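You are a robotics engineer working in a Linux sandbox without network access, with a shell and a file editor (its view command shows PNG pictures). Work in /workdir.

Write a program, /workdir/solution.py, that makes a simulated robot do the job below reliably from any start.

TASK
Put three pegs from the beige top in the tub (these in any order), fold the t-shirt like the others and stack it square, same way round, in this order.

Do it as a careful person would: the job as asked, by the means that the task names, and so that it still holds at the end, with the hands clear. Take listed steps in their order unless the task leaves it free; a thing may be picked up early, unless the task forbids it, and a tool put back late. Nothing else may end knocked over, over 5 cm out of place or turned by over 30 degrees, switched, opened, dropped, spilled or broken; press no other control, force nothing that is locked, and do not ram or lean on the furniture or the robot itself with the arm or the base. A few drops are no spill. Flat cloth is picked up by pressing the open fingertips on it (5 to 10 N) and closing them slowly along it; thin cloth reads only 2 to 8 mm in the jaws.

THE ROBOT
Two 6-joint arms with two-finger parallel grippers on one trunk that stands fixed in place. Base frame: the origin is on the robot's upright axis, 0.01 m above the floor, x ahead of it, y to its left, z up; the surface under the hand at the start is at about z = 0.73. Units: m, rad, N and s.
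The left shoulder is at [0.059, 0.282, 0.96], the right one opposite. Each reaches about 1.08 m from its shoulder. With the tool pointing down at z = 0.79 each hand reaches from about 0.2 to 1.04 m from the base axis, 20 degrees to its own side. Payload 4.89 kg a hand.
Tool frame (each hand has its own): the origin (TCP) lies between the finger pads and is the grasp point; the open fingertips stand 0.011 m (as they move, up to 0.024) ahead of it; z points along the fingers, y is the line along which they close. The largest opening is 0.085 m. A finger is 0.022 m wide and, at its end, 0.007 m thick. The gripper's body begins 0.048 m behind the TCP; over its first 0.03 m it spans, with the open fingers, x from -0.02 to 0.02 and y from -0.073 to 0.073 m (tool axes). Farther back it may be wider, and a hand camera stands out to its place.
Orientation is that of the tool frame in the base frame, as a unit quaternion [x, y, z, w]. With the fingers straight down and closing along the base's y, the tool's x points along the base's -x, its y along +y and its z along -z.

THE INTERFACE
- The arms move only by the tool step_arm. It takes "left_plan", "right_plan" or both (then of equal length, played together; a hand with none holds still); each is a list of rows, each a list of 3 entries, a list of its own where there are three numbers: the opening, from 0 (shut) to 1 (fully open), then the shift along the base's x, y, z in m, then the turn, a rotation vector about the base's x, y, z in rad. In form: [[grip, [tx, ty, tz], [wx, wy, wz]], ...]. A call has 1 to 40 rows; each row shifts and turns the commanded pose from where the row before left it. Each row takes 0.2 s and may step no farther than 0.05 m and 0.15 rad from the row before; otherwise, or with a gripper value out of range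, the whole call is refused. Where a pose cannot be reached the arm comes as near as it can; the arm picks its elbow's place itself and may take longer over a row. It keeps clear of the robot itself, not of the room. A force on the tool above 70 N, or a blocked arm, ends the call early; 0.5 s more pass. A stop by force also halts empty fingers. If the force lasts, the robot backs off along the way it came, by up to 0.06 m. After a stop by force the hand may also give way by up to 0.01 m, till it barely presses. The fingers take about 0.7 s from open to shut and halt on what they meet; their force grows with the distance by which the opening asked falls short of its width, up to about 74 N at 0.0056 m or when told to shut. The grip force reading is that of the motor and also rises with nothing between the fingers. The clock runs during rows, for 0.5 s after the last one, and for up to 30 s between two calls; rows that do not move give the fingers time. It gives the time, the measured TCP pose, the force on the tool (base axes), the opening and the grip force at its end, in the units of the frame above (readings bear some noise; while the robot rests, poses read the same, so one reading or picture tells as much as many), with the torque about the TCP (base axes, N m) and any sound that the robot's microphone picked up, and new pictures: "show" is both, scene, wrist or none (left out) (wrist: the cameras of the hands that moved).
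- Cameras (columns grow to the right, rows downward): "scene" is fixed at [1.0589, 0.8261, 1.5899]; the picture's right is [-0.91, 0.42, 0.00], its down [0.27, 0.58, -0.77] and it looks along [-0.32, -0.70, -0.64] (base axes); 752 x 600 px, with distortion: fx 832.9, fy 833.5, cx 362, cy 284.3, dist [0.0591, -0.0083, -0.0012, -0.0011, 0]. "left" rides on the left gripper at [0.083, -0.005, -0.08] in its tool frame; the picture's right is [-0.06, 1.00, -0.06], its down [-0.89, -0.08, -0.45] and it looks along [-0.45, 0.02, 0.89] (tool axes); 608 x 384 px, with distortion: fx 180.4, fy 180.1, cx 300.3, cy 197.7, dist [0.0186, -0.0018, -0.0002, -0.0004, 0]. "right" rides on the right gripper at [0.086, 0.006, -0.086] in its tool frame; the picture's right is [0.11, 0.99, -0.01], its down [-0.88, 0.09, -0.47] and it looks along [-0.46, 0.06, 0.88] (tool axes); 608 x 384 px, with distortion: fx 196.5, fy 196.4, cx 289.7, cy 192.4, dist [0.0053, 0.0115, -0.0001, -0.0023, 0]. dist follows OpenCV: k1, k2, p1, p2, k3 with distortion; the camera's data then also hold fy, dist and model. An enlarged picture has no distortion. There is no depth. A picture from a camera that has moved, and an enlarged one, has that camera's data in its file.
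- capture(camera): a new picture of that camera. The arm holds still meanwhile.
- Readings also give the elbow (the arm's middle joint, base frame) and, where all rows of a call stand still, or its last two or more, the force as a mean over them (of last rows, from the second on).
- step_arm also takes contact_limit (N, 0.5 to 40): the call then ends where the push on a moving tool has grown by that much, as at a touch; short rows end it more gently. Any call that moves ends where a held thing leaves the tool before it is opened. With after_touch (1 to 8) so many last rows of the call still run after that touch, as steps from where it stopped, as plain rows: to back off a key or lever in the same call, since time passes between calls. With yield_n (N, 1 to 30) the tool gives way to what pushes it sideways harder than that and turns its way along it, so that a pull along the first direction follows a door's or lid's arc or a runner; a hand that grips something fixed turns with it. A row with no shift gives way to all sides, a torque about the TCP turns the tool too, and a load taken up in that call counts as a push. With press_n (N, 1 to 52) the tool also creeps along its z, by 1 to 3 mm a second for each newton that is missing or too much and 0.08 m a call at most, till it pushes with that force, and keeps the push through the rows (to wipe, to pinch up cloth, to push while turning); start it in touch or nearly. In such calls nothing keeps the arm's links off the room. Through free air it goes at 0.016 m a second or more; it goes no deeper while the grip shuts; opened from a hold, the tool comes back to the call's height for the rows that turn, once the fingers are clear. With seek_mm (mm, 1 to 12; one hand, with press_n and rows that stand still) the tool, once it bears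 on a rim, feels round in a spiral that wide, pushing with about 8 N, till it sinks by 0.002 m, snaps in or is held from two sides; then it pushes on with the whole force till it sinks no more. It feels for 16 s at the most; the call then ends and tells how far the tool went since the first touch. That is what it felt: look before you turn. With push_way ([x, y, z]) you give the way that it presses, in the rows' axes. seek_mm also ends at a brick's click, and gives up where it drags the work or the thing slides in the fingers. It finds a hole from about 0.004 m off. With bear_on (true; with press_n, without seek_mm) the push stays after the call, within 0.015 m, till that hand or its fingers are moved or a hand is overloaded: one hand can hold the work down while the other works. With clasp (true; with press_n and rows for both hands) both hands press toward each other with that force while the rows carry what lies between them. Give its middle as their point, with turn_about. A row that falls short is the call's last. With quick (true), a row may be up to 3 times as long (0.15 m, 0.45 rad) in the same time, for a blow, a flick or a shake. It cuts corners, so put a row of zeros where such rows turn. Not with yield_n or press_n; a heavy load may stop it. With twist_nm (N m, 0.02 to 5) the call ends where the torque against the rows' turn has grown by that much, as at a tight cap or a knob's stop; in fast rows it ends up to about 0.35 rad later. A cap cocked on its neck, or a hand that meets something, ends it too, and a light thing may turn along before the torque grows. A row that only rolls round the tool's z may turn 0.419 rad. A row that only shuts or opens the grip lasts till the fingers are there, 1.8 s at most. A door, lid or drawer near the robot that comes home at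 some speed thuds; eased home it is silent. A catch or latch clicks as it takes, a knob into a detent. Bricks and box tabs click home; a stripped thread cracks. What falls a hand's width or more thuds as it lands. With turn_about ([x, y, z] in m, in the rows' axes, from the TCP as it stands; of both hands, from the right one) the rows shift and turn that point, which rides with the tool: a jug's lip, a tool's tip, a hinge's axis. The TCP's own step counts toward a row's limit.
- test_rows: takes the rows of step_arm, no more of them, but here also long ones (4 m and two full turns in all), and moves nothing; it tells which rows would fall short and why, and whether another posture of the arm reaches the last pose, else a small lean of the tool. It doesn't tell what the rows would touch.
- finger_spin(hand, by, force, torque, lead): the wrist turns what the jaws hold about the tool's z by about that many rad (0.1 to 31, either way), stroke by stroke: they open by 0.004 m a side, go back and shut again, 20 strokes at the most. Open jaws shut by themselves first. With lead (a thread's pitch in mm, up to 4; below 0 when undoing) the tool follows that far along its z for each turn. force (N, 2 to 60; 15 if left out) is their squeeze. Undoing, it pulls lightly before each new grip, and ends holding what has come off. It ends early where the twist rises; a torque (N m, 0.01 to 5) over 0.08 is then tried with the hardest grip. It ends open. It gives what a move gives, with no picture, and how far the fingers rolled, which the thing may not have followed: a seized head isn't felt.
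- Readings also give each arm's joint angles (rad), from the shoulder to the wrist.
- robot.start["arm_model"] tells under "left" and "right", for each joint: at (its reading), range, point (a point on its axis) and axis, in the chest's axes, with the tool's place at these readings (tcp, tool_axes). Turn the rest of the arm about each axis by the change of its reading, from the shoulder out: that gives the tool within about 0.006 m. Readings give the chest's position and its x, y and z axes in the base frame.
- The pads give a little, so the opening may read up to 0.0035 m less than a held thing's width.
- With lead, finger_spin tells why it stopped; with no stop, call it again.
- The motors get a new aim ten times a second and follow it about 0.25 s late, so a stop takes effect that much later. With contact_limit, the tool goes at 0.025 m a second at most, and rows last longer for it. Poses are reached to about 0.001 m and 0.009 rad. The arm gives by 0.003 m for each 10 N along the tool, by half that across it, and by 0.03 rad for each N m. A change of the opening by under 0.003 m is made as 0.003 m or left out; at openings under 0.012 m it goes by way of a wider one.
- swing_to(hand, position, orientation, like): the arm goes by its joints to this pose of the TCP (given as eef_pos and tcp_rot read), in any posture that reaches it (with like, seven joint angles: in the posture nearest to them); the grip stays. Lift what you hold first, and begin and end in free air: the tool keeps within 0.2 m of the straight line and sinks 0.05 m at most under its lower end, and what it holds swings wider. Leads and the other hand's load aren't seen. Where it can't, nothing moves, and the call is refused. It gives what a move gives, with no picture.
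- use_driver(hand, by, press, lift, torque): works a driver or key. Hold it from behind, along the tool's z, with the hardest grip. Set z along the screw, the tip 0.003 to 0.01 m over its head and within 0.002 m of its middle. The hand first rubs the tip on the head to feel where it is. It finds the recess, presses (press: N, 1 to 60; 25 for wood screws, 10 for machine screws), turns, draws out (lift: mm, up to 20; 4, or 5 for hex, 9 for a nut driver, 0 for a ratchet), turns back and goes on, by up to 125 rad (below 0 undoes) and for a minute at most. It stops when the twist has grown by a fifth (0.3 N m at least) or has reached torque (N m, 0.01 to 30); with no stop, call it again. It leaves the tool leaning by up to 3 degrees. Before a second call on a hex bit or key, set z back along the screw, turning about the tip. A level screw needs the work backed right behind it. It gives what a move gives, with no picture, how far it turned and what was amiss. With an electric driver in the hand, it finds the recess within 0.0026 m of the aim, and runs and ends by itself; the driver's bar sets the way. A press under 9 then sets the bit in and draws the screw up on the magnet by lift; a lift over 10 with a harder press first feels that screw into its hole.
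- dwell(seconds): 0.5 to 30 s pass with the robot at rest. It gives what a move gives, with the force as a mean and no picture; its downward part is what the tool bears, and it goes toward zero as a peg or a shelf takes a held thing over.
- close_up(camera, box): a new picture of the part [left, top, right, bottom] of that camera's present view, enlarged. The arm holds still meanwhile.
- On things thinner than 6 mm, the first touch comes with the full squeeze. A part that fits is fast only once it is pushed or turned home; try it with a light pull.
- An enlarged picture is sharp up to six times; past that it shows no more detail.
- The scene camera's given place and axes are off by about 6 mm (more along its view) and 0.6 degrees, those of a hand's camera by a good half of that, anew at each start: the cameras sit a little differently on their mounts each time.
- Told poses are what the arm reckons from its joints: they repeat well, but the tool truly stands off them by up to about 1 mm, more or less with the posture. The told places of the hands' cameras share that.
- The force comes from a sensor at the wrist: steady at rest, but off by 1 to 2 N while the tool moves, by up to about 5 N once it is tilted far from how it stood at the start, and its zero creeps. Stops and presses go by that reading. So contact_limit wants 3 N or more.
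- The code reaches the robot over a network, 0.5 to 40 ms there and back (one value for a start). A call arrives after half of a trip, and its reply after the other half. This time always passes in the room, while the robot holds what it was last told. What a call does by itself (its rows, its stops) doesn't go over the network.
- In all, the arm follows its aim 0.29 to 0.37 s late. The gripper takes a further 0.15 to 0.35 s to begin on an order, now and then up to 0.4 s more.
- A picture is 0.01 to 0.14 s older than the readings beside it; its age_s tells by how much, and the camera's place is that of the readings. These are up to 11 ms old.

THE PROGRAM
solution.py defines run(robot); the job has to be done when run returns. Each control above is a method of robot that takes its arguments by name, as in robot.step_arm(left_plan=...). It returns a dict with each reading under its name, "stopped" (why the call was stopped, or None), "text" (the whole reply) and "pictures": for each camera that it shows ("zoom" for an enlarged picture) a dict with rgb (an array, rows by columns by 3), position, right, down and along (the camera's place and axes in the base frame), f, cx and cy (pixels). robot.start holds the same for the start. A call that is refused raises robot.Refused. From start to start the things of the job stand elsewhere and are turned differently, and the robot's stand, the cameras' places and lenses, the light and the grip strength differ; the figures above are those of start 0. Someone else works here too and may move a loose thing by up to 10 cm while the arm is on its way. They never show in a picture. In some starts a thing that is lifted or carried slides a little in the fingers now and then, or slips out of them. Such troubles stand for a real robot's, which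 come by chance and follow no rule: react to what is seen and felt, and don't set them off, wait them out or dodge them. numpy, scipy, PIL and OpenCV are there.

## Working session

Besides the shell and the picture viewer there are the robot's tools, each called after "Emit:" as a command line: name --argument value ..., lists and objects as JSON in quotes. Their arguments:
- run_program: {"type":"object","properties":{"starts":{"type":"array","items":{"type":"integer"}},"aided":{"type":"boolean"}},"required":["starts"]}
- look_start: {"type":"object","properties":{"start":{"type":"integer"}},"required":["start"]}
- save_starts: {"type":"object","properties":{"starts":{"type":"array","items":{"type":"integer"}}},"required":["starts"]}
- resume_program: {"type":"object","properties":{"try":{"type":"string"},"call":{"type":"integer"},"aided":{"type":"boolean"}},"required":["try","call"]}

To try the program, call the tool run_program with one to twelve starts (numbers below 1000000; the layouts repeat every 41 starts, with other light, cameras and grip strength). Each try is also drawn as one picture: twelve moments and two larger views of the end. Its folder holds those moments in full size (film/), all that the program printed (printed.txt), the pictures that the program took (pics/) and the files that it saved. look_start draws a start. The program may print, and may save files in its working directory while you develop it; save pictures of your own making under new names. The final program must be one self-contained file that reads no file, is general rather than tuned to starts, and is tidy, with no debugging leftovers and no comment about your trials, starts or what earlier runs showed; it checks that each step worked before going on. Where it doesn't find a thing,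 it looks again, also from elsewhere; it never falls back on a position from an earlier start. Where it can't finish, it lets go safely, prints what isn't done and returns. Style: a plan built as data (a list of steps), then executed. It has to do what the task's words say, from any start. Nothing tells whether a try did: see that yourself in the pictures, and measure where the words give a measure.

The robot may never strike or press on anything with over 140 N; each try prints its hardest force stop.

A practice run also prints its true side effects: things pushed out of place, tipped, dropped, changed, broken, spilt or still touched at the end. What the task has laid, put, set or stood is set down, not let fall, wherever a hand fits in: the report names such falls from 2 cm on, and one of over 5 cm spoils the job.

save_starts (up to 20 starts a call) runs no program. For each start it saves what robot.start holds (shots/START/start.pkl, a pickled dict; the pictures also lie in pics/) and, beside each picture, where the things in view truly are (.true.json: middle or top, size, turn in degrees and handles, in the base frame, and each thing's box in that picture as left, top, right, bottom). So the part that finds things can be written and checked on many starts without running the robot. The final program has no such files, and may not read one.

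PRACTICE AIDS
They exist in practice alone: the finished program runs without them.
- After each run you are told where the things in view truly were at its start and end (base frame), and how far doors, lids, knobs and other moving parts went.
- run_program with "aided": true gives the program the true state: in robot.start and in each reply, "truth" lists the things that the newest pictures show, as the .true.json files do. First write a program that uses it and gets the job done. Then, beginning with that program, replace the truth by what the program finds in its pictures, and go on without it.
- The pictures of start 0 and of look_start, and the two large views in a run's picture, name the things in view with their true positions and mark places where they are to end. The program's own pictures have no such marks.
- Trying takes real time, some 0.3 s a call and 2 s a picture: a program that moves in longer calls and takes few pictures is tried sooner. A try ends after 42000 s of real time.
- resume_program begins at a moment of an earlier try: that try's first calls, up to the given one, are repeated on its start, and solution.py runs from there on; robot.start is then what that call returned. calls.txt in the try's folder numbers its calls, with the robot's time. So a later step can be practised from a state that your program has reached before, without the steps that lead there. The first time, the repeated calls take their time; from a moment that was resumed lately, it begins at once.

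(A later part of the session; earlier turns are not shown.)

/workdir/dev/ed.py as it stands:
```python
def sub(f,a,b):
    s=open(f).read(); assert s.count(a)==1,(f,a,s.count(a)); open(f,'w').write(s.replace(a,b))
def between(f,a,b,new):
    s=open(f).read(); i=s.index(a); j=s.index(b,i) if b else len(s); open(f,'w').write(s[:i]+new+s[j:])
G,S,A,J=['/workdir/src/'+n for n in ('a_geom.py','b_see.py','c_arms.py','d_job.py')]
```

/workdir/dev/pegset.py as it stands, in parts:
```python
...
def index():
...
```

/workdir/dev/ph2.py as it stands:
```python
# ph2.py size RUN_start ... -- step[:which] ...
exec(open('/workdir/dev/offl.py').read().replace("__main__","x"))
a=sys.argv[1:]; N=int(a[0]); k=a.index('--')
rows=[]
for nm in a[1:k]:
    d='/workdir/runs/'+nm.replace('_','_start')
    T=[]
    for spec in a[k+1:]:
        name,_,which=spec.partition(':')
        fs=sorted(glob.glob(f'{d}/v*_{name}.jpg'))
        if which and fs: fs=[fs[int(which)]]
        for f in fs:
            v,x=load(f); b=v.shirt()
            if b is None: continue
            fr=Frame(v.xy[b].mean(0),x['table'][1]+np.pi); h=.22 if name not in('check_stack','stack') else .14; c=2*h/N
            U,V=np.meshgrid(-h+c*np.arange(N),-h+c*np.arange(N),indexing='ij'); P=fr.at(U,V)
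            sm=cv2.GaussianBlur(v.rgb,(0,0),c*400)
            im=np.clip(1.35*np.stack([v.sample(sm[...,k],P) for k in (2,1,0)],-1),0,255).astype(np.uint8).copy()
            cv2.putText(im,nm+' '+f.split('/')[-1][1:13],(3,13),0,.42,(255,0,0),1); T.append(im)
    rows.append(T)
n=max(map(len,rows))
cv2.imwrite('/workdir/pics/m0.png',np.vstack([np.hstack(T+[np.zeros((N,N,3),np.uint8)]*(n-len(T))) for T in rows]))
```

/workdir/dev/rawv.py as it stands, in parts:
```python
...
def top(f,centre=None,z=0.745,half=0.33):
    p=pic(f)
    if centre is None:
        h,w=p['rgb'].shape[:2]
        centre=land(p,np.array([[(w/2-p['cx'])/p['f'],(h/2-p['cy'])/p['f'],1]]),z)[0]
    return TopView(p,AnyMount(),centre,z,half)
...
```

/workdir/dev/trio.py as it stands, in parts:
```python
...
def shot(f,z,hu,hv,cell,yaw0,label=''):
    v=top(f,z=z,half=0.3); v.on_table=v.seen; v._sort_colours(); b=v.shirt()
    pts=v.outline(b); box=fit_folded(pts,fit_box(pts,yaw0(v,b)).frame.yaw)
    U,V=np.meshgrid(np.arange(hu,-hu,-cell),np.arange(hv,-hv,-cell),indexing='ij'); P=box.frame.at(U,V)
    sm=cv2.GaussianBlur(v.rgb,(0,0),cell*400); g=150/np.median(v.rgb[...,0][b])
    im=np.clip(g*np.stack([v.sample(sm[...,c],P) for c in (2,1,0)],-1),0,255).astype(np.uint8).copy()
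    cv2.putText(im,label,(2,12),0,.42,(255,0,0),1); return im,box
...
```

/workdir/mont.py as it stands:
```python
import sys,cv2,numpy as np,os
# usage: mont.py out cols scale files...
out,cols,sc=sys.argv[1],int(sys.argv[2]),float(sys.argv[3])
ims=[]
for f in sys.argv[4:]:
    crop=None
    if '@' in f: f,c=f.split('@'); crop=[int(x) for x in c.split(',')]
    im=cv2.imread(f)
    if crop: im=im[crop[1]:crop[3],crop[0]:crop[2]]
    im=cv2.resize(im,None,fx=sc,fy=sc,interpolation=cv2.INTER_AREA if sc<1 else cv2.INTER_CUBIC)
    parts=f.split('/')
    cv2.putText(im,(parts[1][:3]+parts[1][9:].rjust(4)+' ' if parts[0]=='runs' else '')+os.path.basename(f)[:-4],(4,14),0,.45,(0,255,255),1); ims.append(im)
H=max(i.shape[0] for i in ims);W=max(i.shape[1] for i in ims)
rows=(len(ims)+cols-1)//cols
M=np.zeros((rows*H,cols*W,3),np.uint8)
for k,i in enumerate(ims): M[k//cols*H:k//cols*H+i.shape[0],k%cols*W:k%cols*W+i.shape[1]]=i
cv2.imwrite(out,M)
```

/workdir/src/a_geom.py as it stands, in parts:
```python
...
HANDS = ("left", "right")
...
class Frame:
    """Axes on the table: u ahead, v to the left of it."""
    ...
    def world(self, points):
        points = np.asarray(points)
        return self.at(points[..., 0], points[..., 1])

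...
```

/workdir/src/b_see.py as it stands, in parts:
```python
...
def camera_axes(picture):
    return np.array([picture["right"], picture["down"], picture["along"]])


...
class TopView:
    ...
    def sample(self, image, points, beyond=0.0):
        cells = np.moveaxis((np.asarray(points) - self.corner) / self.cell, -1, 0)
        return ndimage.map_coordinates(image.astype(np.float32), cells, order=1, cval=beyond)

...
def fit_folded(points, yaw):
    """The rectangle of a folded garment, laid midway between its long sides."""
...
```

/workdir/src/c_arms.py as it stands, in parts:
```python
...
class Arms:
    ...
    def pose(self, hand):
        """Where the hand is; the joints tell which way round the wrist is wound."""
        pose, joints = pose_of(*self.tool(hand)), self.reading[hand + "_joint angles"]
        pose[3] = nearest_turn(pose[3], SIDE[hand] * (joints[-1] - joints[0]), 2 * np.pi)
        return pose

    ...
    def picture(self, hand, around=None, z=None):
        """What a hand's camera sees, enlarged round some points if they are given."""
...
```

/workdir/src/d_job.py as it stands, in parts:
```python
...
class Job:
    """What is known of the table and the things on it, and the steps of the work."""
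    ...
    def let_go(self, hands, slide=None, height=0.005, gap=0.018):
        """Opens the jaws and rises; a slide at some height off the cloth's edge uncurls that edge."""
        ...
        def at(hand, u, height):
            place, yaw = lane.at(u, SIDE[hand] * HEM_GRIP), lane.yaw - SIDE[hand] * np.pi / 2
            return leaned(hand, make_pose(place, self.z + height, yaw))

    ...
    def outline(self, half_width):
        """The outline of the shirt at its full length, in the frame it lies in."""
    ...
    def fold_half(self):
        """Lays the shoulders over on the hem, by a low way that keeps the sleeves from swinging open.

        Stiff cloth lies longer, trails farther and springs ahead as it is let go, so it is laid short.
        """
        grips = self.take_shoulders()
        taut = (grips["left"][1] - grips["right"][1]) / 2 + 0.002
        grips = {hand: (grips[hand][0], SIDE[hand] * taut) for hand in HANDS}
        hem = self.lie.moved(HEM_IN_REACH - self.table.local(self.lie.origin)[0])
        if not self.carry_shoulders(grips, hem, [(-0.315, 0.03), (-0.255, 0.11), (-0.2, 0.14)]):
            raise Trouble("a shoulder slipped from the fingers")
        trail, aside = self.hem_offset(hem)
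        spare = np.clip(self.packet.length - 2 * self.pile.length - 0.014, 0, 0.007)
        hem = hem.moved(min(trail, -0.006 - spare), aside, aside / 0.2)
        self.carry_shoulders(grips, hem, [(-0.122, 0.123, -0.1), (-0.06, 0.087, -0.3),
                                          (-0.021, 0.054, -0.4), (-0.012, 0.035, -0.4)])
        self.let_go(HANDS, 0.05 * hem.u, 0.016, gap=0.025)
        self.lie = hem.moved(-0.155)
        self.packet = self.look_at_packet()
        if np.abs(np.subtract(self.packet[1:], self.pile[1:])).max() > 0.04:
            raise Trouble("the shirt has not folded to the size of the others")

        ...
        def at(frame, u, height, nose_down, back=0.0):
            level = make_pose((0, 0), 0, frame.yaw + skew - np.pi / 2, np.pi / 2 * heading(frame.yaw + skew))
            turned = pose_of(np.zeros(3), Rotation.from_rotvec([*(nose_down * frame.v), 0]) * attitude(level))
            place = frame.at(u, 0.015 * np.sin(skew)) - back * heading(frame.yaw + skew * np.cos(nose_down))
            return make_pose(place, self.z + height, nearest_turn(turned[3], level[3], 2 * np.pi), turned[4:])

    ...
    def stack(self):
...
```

View /workdir/pics/m0.png

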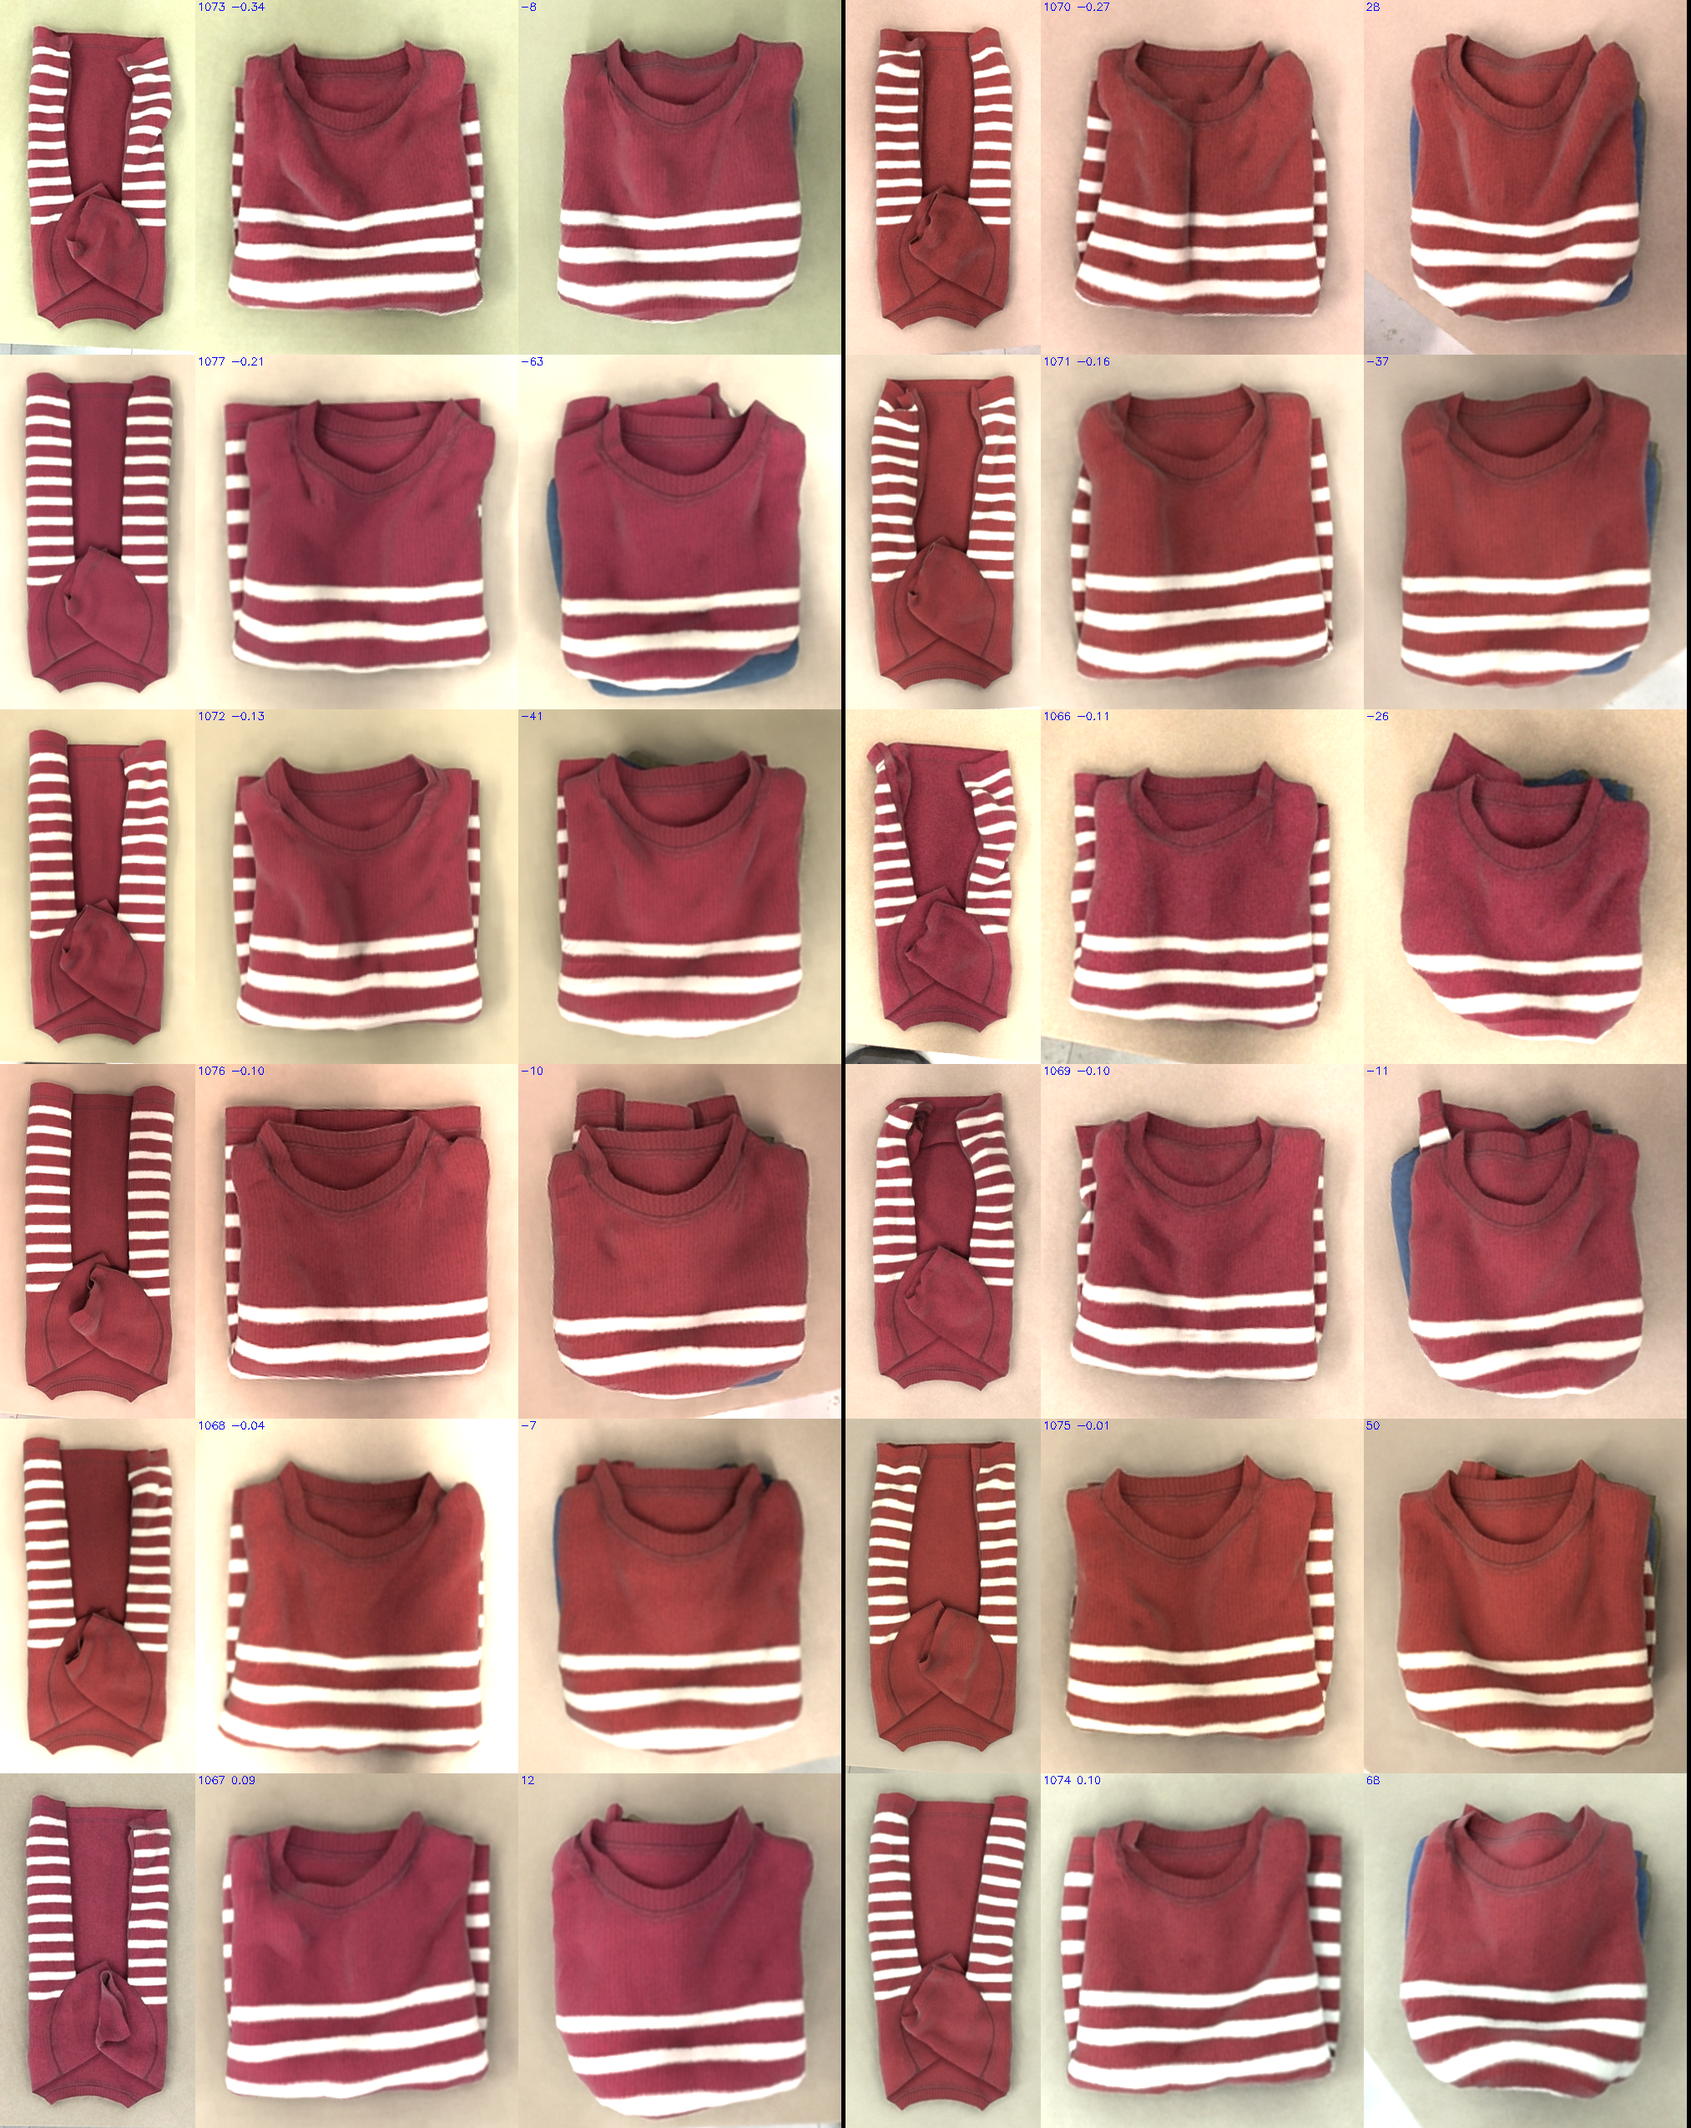

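```bash
cd /workdir && cat dev/trio.py; ls runs/131_start1066/pics/*.png | tail -22 | xargs -n1 basename | tr '\n' ' '; echo; ls runs/131_start1069/pics/*.png | tail -22 | xargs -n1 basename| tr '\n' ' '
```

```text
# trio.py COLS RUN... : strip, packet and final stack, from the raw pictures, sorted by the lane's y
exec(open('/workdir/dev/rawv.py').read())
def shot(f,z,hu,hv,cell,yaw0,label=''):
    v=top(f,z=z,half=0.3); v.on_table=v.seen; v._sort_colours(); b=v.shirt()
    pts=v.outline(b); box=fit_folded(pts,fit_box(pts,yaw0(v,b)).frame.yaw)
    U,V=np.meshgrid(np.arange(hu,-hu,-cell),np.arange(hv,-hv,-cell),indexing='ij'); P=box.frame.at(U,V)
    sm=cv2.GaussianBlur(v.rgb,(0,0),cell*400); g=150/np.median(v.rgb[...,0][b])
    im=np.clip(g*np.stack([v.sample(sm[...,c],P) for c in (2,1,0)],-1),0,255).astype(np.uint8).copy()
    cv2.putText(im,label,(2,12),0,.42,(255,0,0),1); return im,box
def collar_way(v,b):
    y=across_stripes(v,b,0); w=b&~v.red
    return y if (v.xy[b].mean(0)-v.xy[w].mean(0))@heading(y)>0 else y+np.pi
R=[]; N=850//int(sys.argv[1])
for run in sys.argv[2:]:
  for d in sorted(glob.glob(f'/workdir/runs/{run}' if '_' in run else f'/workdir/runs/{run}_start*')):
    fs=sorted(glob.glob(d+'/pics/*.png')); fs=[f for f in fs if 'scene' not in f]
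    try:
        i=max(i for i,f in enumerate(fs) if f.endswith('_left.png') and fs[i+1].endswith('_right.png'))
        if i<30: continue
        a,box=shot(fs[i-1],0.753,.2,.11,.4/N,lambda v,b:0)
        b,_=shot(fs[i+2],0.765,.11,.1,.22/N,lambda v,b:0,d.split('start')[1]+f' {box.frame.origin[1]:.2f}')
        c,bx=shot(fs[-1],0.797,.11,.1,.22/N,collar_way); cv2.putText(c,f'{np.degrees(nearest_turn(bx.frame.yaw,0,2*np.pi)):.0f}',(2,12),0,.42,(255,0,0),1)
        R.append((box.frame.origin[1],np.hstack([a[:N],b[:N],c[:N],a[:N,:5]*0])))
    except Exception as e: print(d,e)
R.sort(key=lambda r:r[0]); sheet([r[1] for r in R],int(sys.argv[1]))
106_zoom.png 110_zoom.png 112_zoom.png 114_zoom.png 129_zoom.png 135_zoom.png 141_zoom.png 143_zoom.png 148_zoom.png 152_zoom.png 154_zoom.png 164_zoom.png 173_zoom.png 182_zoom.png 191_zoom.png 193_zoom.png 201_left.png 202_right.png 209_zoom.png 211_zoom.png 216_zoom.png 232_zoom.png 
120_zoom.png 122_zoom.png 127_zoom.png 132_zoom.png 139_zoom.png 142_zoom.png 156_zoom.png 159_zoom.png 165_zoom.png 171_zoom.png 173_zoom.png 182_zoom.png 191_zoom.png 200_zoom.png 209_zoom.png 211_zoom.png 219_left.png 220_right.png 227_zoom.png 229_zoom.png 234_zoom.png 247_zoom.png 
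```

```bash
cd /workdir && cat > dev/seq.py <<'EOF'
# seq.py RUN_start... : the side folds and the packet, from the raw pictures
src=open('/workdir/dev/trio.py').read(); exec(src[:src.index('R=[]')])
rows=[]; N=330
for nm in sys.argv[1:]:
    d='/workdir/runs/'+nm.replace('_','_start'); fs=[f for f in sorted(glob.glob(d+'/pics/*.png')) if 'scene' not in f]
    i=max(i for i,f in enumerate(fs) if f.endswith('_left.png') and fs[i+1].endswith('_right.png'))
    T=[]
    _,box=shot(fs[i-1],0.753,.2,.11,.4/N,lambda v,b:0)
    for f in fs[i-6:i-1]:
        v=top(f,z=.753,half=.3); c=.42/N; U,V=np.meshgrid(np.arange(.21,-.21,-c),np.arange(.16,-.16,-c),indexing='ij'); P=box.frame.at(U,V)
        sm=cv2.GaussianBlur(v.rgb,(0,0),c*400); T.append(np.clip(1.3*np.stack([v.sample(sm[...,k],P) for k in (2,1,0)],-1),0,255).astype(np.uint8)[:N])
    T.append(shot(fs[i+2],0.765,.11,.1,.22/N,lambda v,b:0,nm)[0][:N]); T.append(shot(fs[-1],0.797,.11,.1,.22/N,collar_way)[0][:N])
    rows.append(np.hstack(T))
cv2.imwrite('/workdir/pics/m0.png',np.vstack(rows))
EOF
rm -f pics/m0.png; python3 dev/seq.py 131_1066 131_1069 121_1026 121_1064 119_72
```

```text
(no output)
```

View /workdir/pics/m0.png

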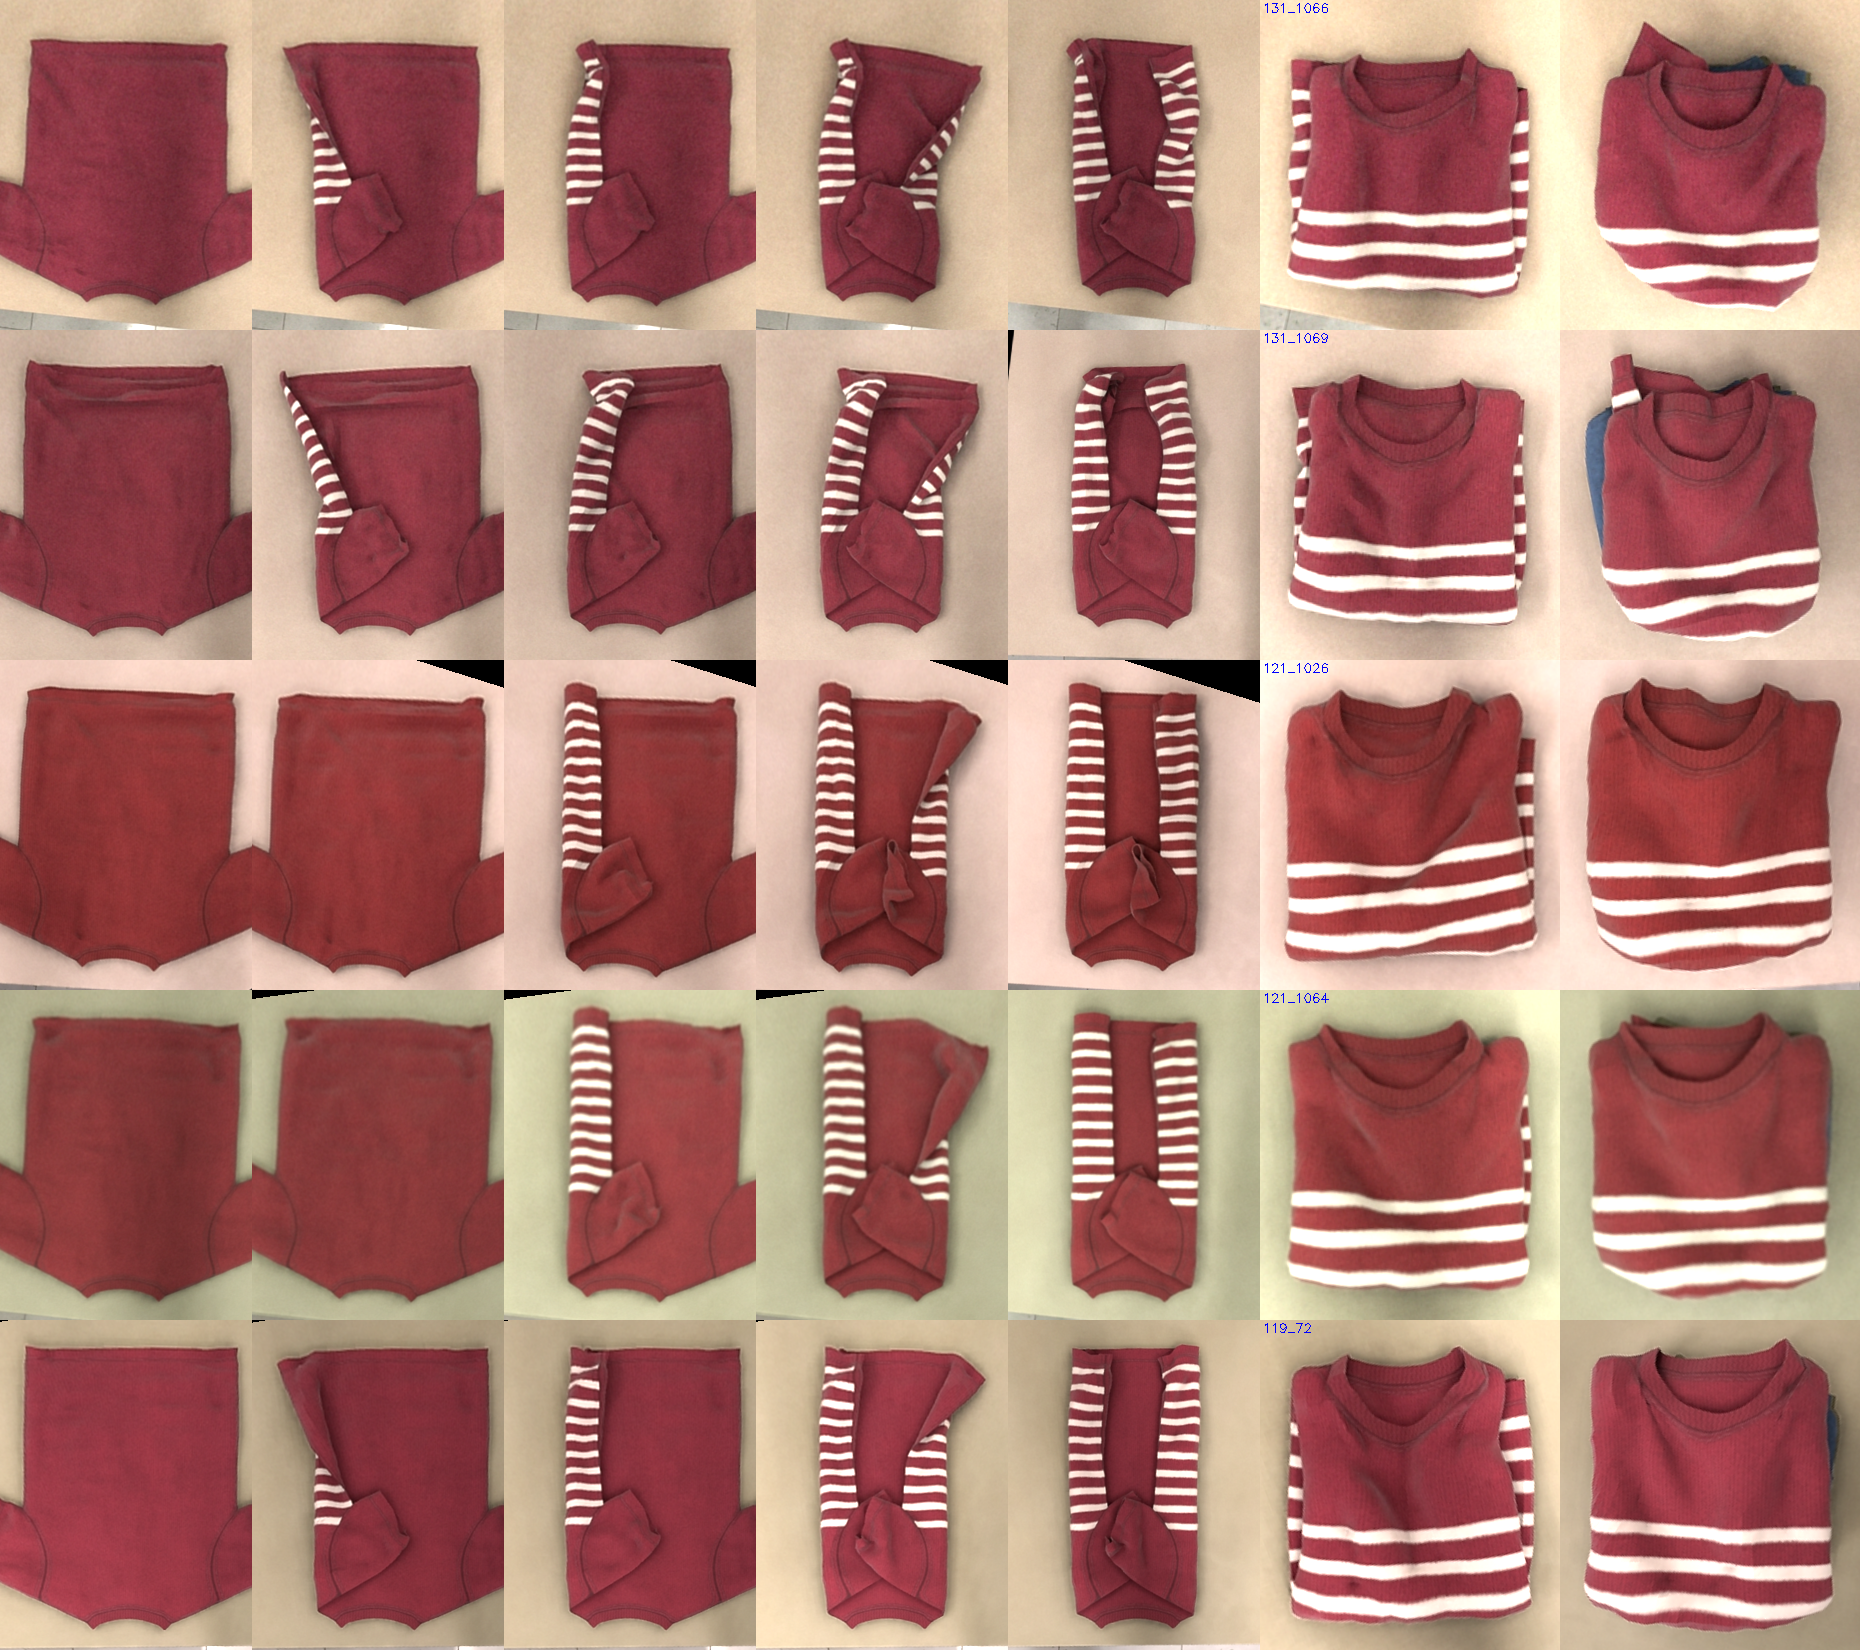

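```bash
cd /workdir && cat > dev/halfshot.py <<'EOF'

def _shot(j, tag, at):
    r = j.arms.robot
    if not hasattr(j, 'sc'): j.sc = r.capture(camera='scene')['pictures']['scene']
    p = j.sc; ray = camera_axes(p) @ (np.array([*at, j.z + .03]) - p['position'])
    c = np.array([p['cx'], p['cy']]) + p['f'] * ray[:2] / ray[2]; h = p['f'] * .12 / ray[2]
    for hand in HANDS:
        pic = j.arms.picture(hand, Frame(j.arms.pose(hand)[:2], j.lie.yaw).box(-.07, .06, -.03, .03), j.z + .03)
        cv2.imwrite(f'side_{hand}{r.n:03d}_{tag}.jpg', pic['rgb'][:, :, ::-1])
_lg = Job.let_go
def _let_go(self, hands, *a, **k):
    if len(hands) < 2: return _lg(self, hands, *a, **k)
    at = self.arms.pose('left')[:2]; _shot(self, 'held', at)
    fo = self.arms.follow
    def fo2(paths, **o):
        _shot(self, 'open', at)
        fo({h: [(self.arms.pose(h) + paths[h][0]) / 2] for h in paths}, **o); _shot(self, 'mid', at)
        fo({h: paths[h][:1] for h in paths}, **o); _shot(self, 'slid', at)
        fo({h: paths[h][1:] for h in paths}, **o)
    self.arms.follow = fo2; _lg(self, hands, *a, **k); self.arms.follow = fo
Job.let_go = _let_go
Job.stand_clear = lambda j: None
_fh = Job.fold_half
def fold_half(self):
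    self.packet = fit_folded(self.lie.world(self.outline(0.12)), self.lie.yaw); _fh(self)
PLAN = [(n, fold_half if s is Job.fold_half else s) for n, s in PLAN]
EOF
X=dev/halfshot.py python3 rs.py 130 fold_half "{}" 0 fold_half; grep -n -A6 "def skimming" src/a_geom.py
```

```text
130_start1026 172; 130_start1047 197; 130_start1050 139; 130_start1060 166; 130_start147 124; 130_start155 175; 130_start209 135; 130_start212 135; 130_start221 128; 130_start72 145; 130_start75 196; 130_start79 158; 115:def skimming(pose, gap, z):
116-    """The pose with the lowest corner of the fingertips at height z."""
117-    across, closing, _ = np.abs(attitude(pose).as_matrix()[2])
118-    return shifted(pose, z=z - pose[2] + FINGER / 2 * across + (gap / 2 + 0.007) * closing)
119-
120-
121-def pose_of(tcp, rotation):
```

Emit:
resume_program --try "130_start79" --call 158

```text
start 79: the program ran to its end; ended at 333 s after 31 calls; force stops 0; side effects: none; picture: runs/132_start79/film.png
truly, at the start (base frame, m): peg middle [0.722, 0.17, 0.735], turned -75.0 degrees; shirt tub top [0.813, 0.311, 0.734], turned -72.0 degrees; peg middle [0.716, 0.365, 0.735], turned -82.0 degrees; peg middle [0.643, 0.258, 0.735], turned -68.0 degrees; striped t-shirt middle [0.859, 0.021, 0.733], its own corners (two of the hem, then the upper outer ends) [[0.647, 0.102, 0.732], [0.72, -0.157, 0.735], [1.0, -0.156, 0.733], [0.887, 0.246, 0.734]], the middle of its top edge [1.014, 0.065, 0.732], 100% lying open
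truly, at the end (base frame, m): peg middle [0.839, 0.316, 0.739], turned -72.0 degrees; shirt tub top [0.813, 0.311, 0.734], turned -72.0 degrees; peg middle [0.819, 0.309, 0.739], turned -72.0 degrees; peg middle [0.795, 0.302, 0.739], turned -72.0 degrees; striped t-shirt middle [0.769, 0.003, 0.743], its own corners (two of the hem, then the upper outer ends) [[0.834, 0.044, 0.742], [0.826, -0.014, 0.736], [0.776, 0.041, 0.735], [0.786, -0.034, 0.748]], the middle of its top edge [0.849, 0.006, 0.734], 27% lying open; tub middle [0.813, 0.311, 0.745], turned -72.0 degrees; folded blue t-shirt middle [0.913, -0.307, 0.759]
```

```bash
cd /workdir && cat > dev/hv.sh <<'EOF'
rm -f pics/m0.png; d=$(ls -d runs/* | tail -1); python3 mont.py pics/m0.png 5 0.65 $d/side_left*.jpg $(ls $d/pics/*zoom*.png | tail -1) $d/side_right*.jpg; grep -E "^(packet|hem|grips|SHORT)" $d/log.txt | cut -c1-200
EOF
bash dev/hv.sh
```

```text
grips {'left': ((0.0017), (0.0583)), 'right': ((0.0), (-0.0567))}
hem [((-0.0122), (0.0624)), ((-0.0229), (-0.0887))]
packet ((0.1808), (0.1562)) [ 0.0442 -0.0254] -0.0418
```

View /workdir/pics/m0.png

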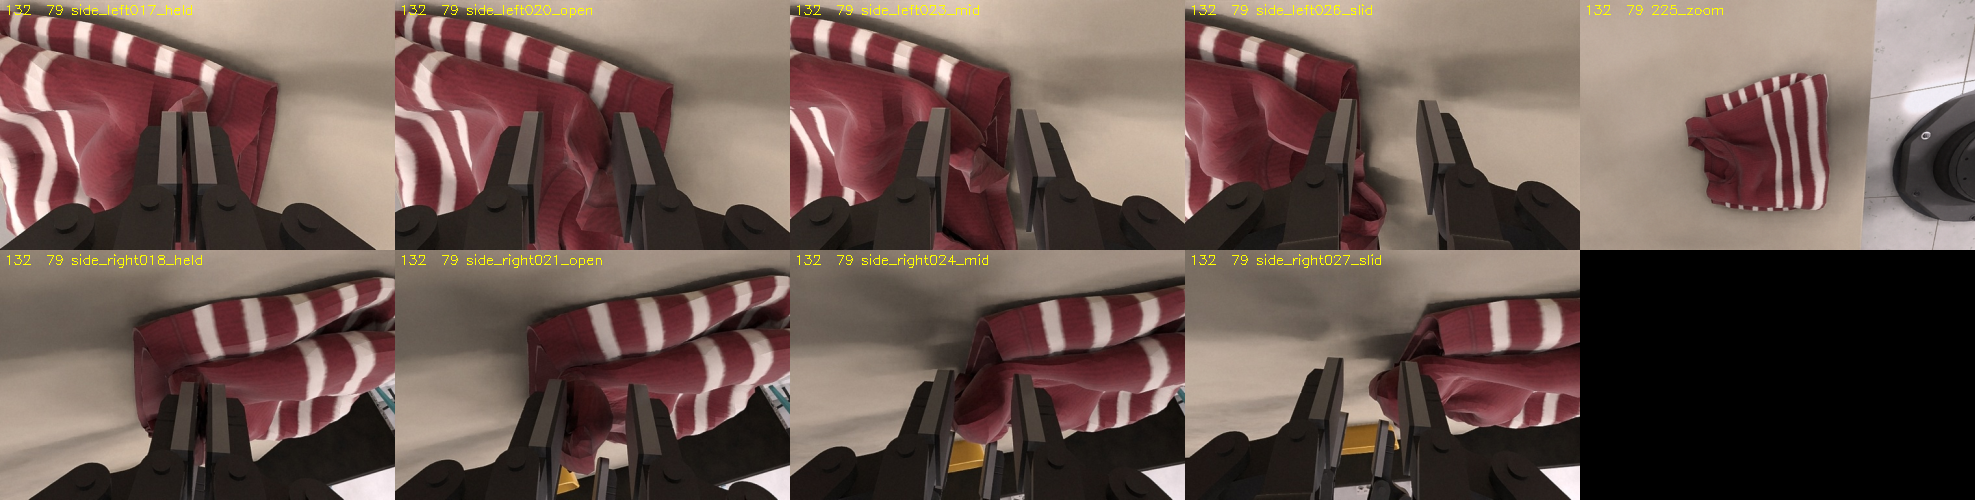

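```bash
cd /workdir && python3 - <<'EOF'
exec(open('dev/ed.py').read())
sub(J,"self.let_go(HANDS, 0.05 * hem.u, 0.016, gap=0.025)","self.let_go(HANDS, 0.03 * hem.u, 0.04, gap=0.03)")
sub('dev/halfshot.py',"        fo({h: [(self.arms.pose(h) + paths[h][0]) / 2] for h in paths}, **o); _shot(self, 'mid', at)\n","")
sub('dev/halfshot.py',"_shot(self, 'held', at)","pass")
EOF
cat > dev/hv.sh <<'EOF'
rm -f pics/m0.png; d=$(ls -d runs/* | tail -1); n=$(basename $d | sed 's/_start/_/')
python3 dev/ph2.py 360 $n -- fold_half:-1 stack:-1 check_stack:-1; python3 mont.py pics/m1.png 4 0.65 $d/side_left*.jpg $d/side_right*.jpg; python3 -c "
import cv2,numpy as np
a,b=cv2.imread('pics/m1.png'),cv2.imread('pics/m0.png'); w=max(a.shape[1],b.shape[1])
cv2.imwrite('pics/m0.png',np.vstack([np.pad(i,((0,0),(0,w-i.shape[1]),(0,0))) for i in (a,b)]))"; grep -E "^(packet|hem|grips|SHORT|result|choice)" $d/log.txt | cut -c1-200
EOF
sed -i "s/fs=sorted(glob.glob(f'{d}\/v\*_{name}.jpg'))/fs=sorted(glob.glob(f'{d}\/v???_{name}.jpg'))/; s/name not in('check_stack','stack')/spec not in('check_stack','stack','check_stack:-1','stack:-1','fold_half:-1')/" dev/ph2.py
X=dev/halfshot.py python3 rs.py 130 fold_half "{}" 0 >/dev/null
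```

```text
(no output)
```

Emit:
resume_program --try "130_start79" --call 158

```text
start 79: the program ran to its end; ended at 376 s after 44 calls; force stops 0; side effects: none; picture: runs/133_start79/film.png
truly, at the start (base frame, m): peg middle [0.722, 0.17, 0.735], turned -75.0 degrees; shirt tub top [0.813, 0.311, 0.734], turned -72.0 degrees; peg middle [0.716, 0.365, 0.735], turned -82.0 degrees; peg middle [0.643, 0.258, 0.735], turned -68.0 degrees; striped t-shirt middle [0.859, 0.021, 0.733], its own corners (two of the hem, then the upper outer ends) [[0.647, 0.102, 0.732], [0.72, -0.157, 0.735], [1.0, -0.156, 0.733], [0.887, 0.246, 0.734]], the middle of its top edge [1.014, 0.065, 0.732], 100% lying open
truly, at the end (base frame, m): peg middle [0.839, 0.316, 0.739], turned -72.0 degrees; shirt tub top [0.813, 0.311, 0.734], turned -72.0 degrees; peg middle [0.819, 0.309, 0.739], turned -72.0 degrees; peg middle [0.795, 0.302, 0.739], turned -72.0 degrees; striped t-shirt middle [0.912, -0.311, 0.784], its own corners (two of the hem, then the upper outer ends) [[0.897, -0.218, 0.779], [0.963, -0.23, 0.772], [0.87, -0.296, 0.777], [0.958, -0.312, 0.788]], the middle of its top edge [0.917, -0.227, 0.779], 23% lying open; folded blue t-shirt middle [0.912, -0.31, 0.758]; folded green t-shirt middle [0.919, -0.303, 0.739]
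The shirt is stacked, its edges within 10 mm of the pile's.
```

```bash
cd /workdir && bash dev/hv.sh
```

```text
grips {'left': ((0.0026), (0.0585)), 'right': ((0.0), (-0.0563))}
hem [((-0.0113), (0.0602)), ((-0.0270), (-0.0869))]
packet ((0.1829), (0.1554)) [ 0.0389 -0.0329] 0.0461
packet ((0.1720), (0.1572)) [-0.0355 -0.0350] 0.0306
choice ((0.0), 0.12, 1.5) 0.0403
result [0.173 0.136] [-1. 10. -2. -8.] 0.06 pile [0.168 0.152]
```

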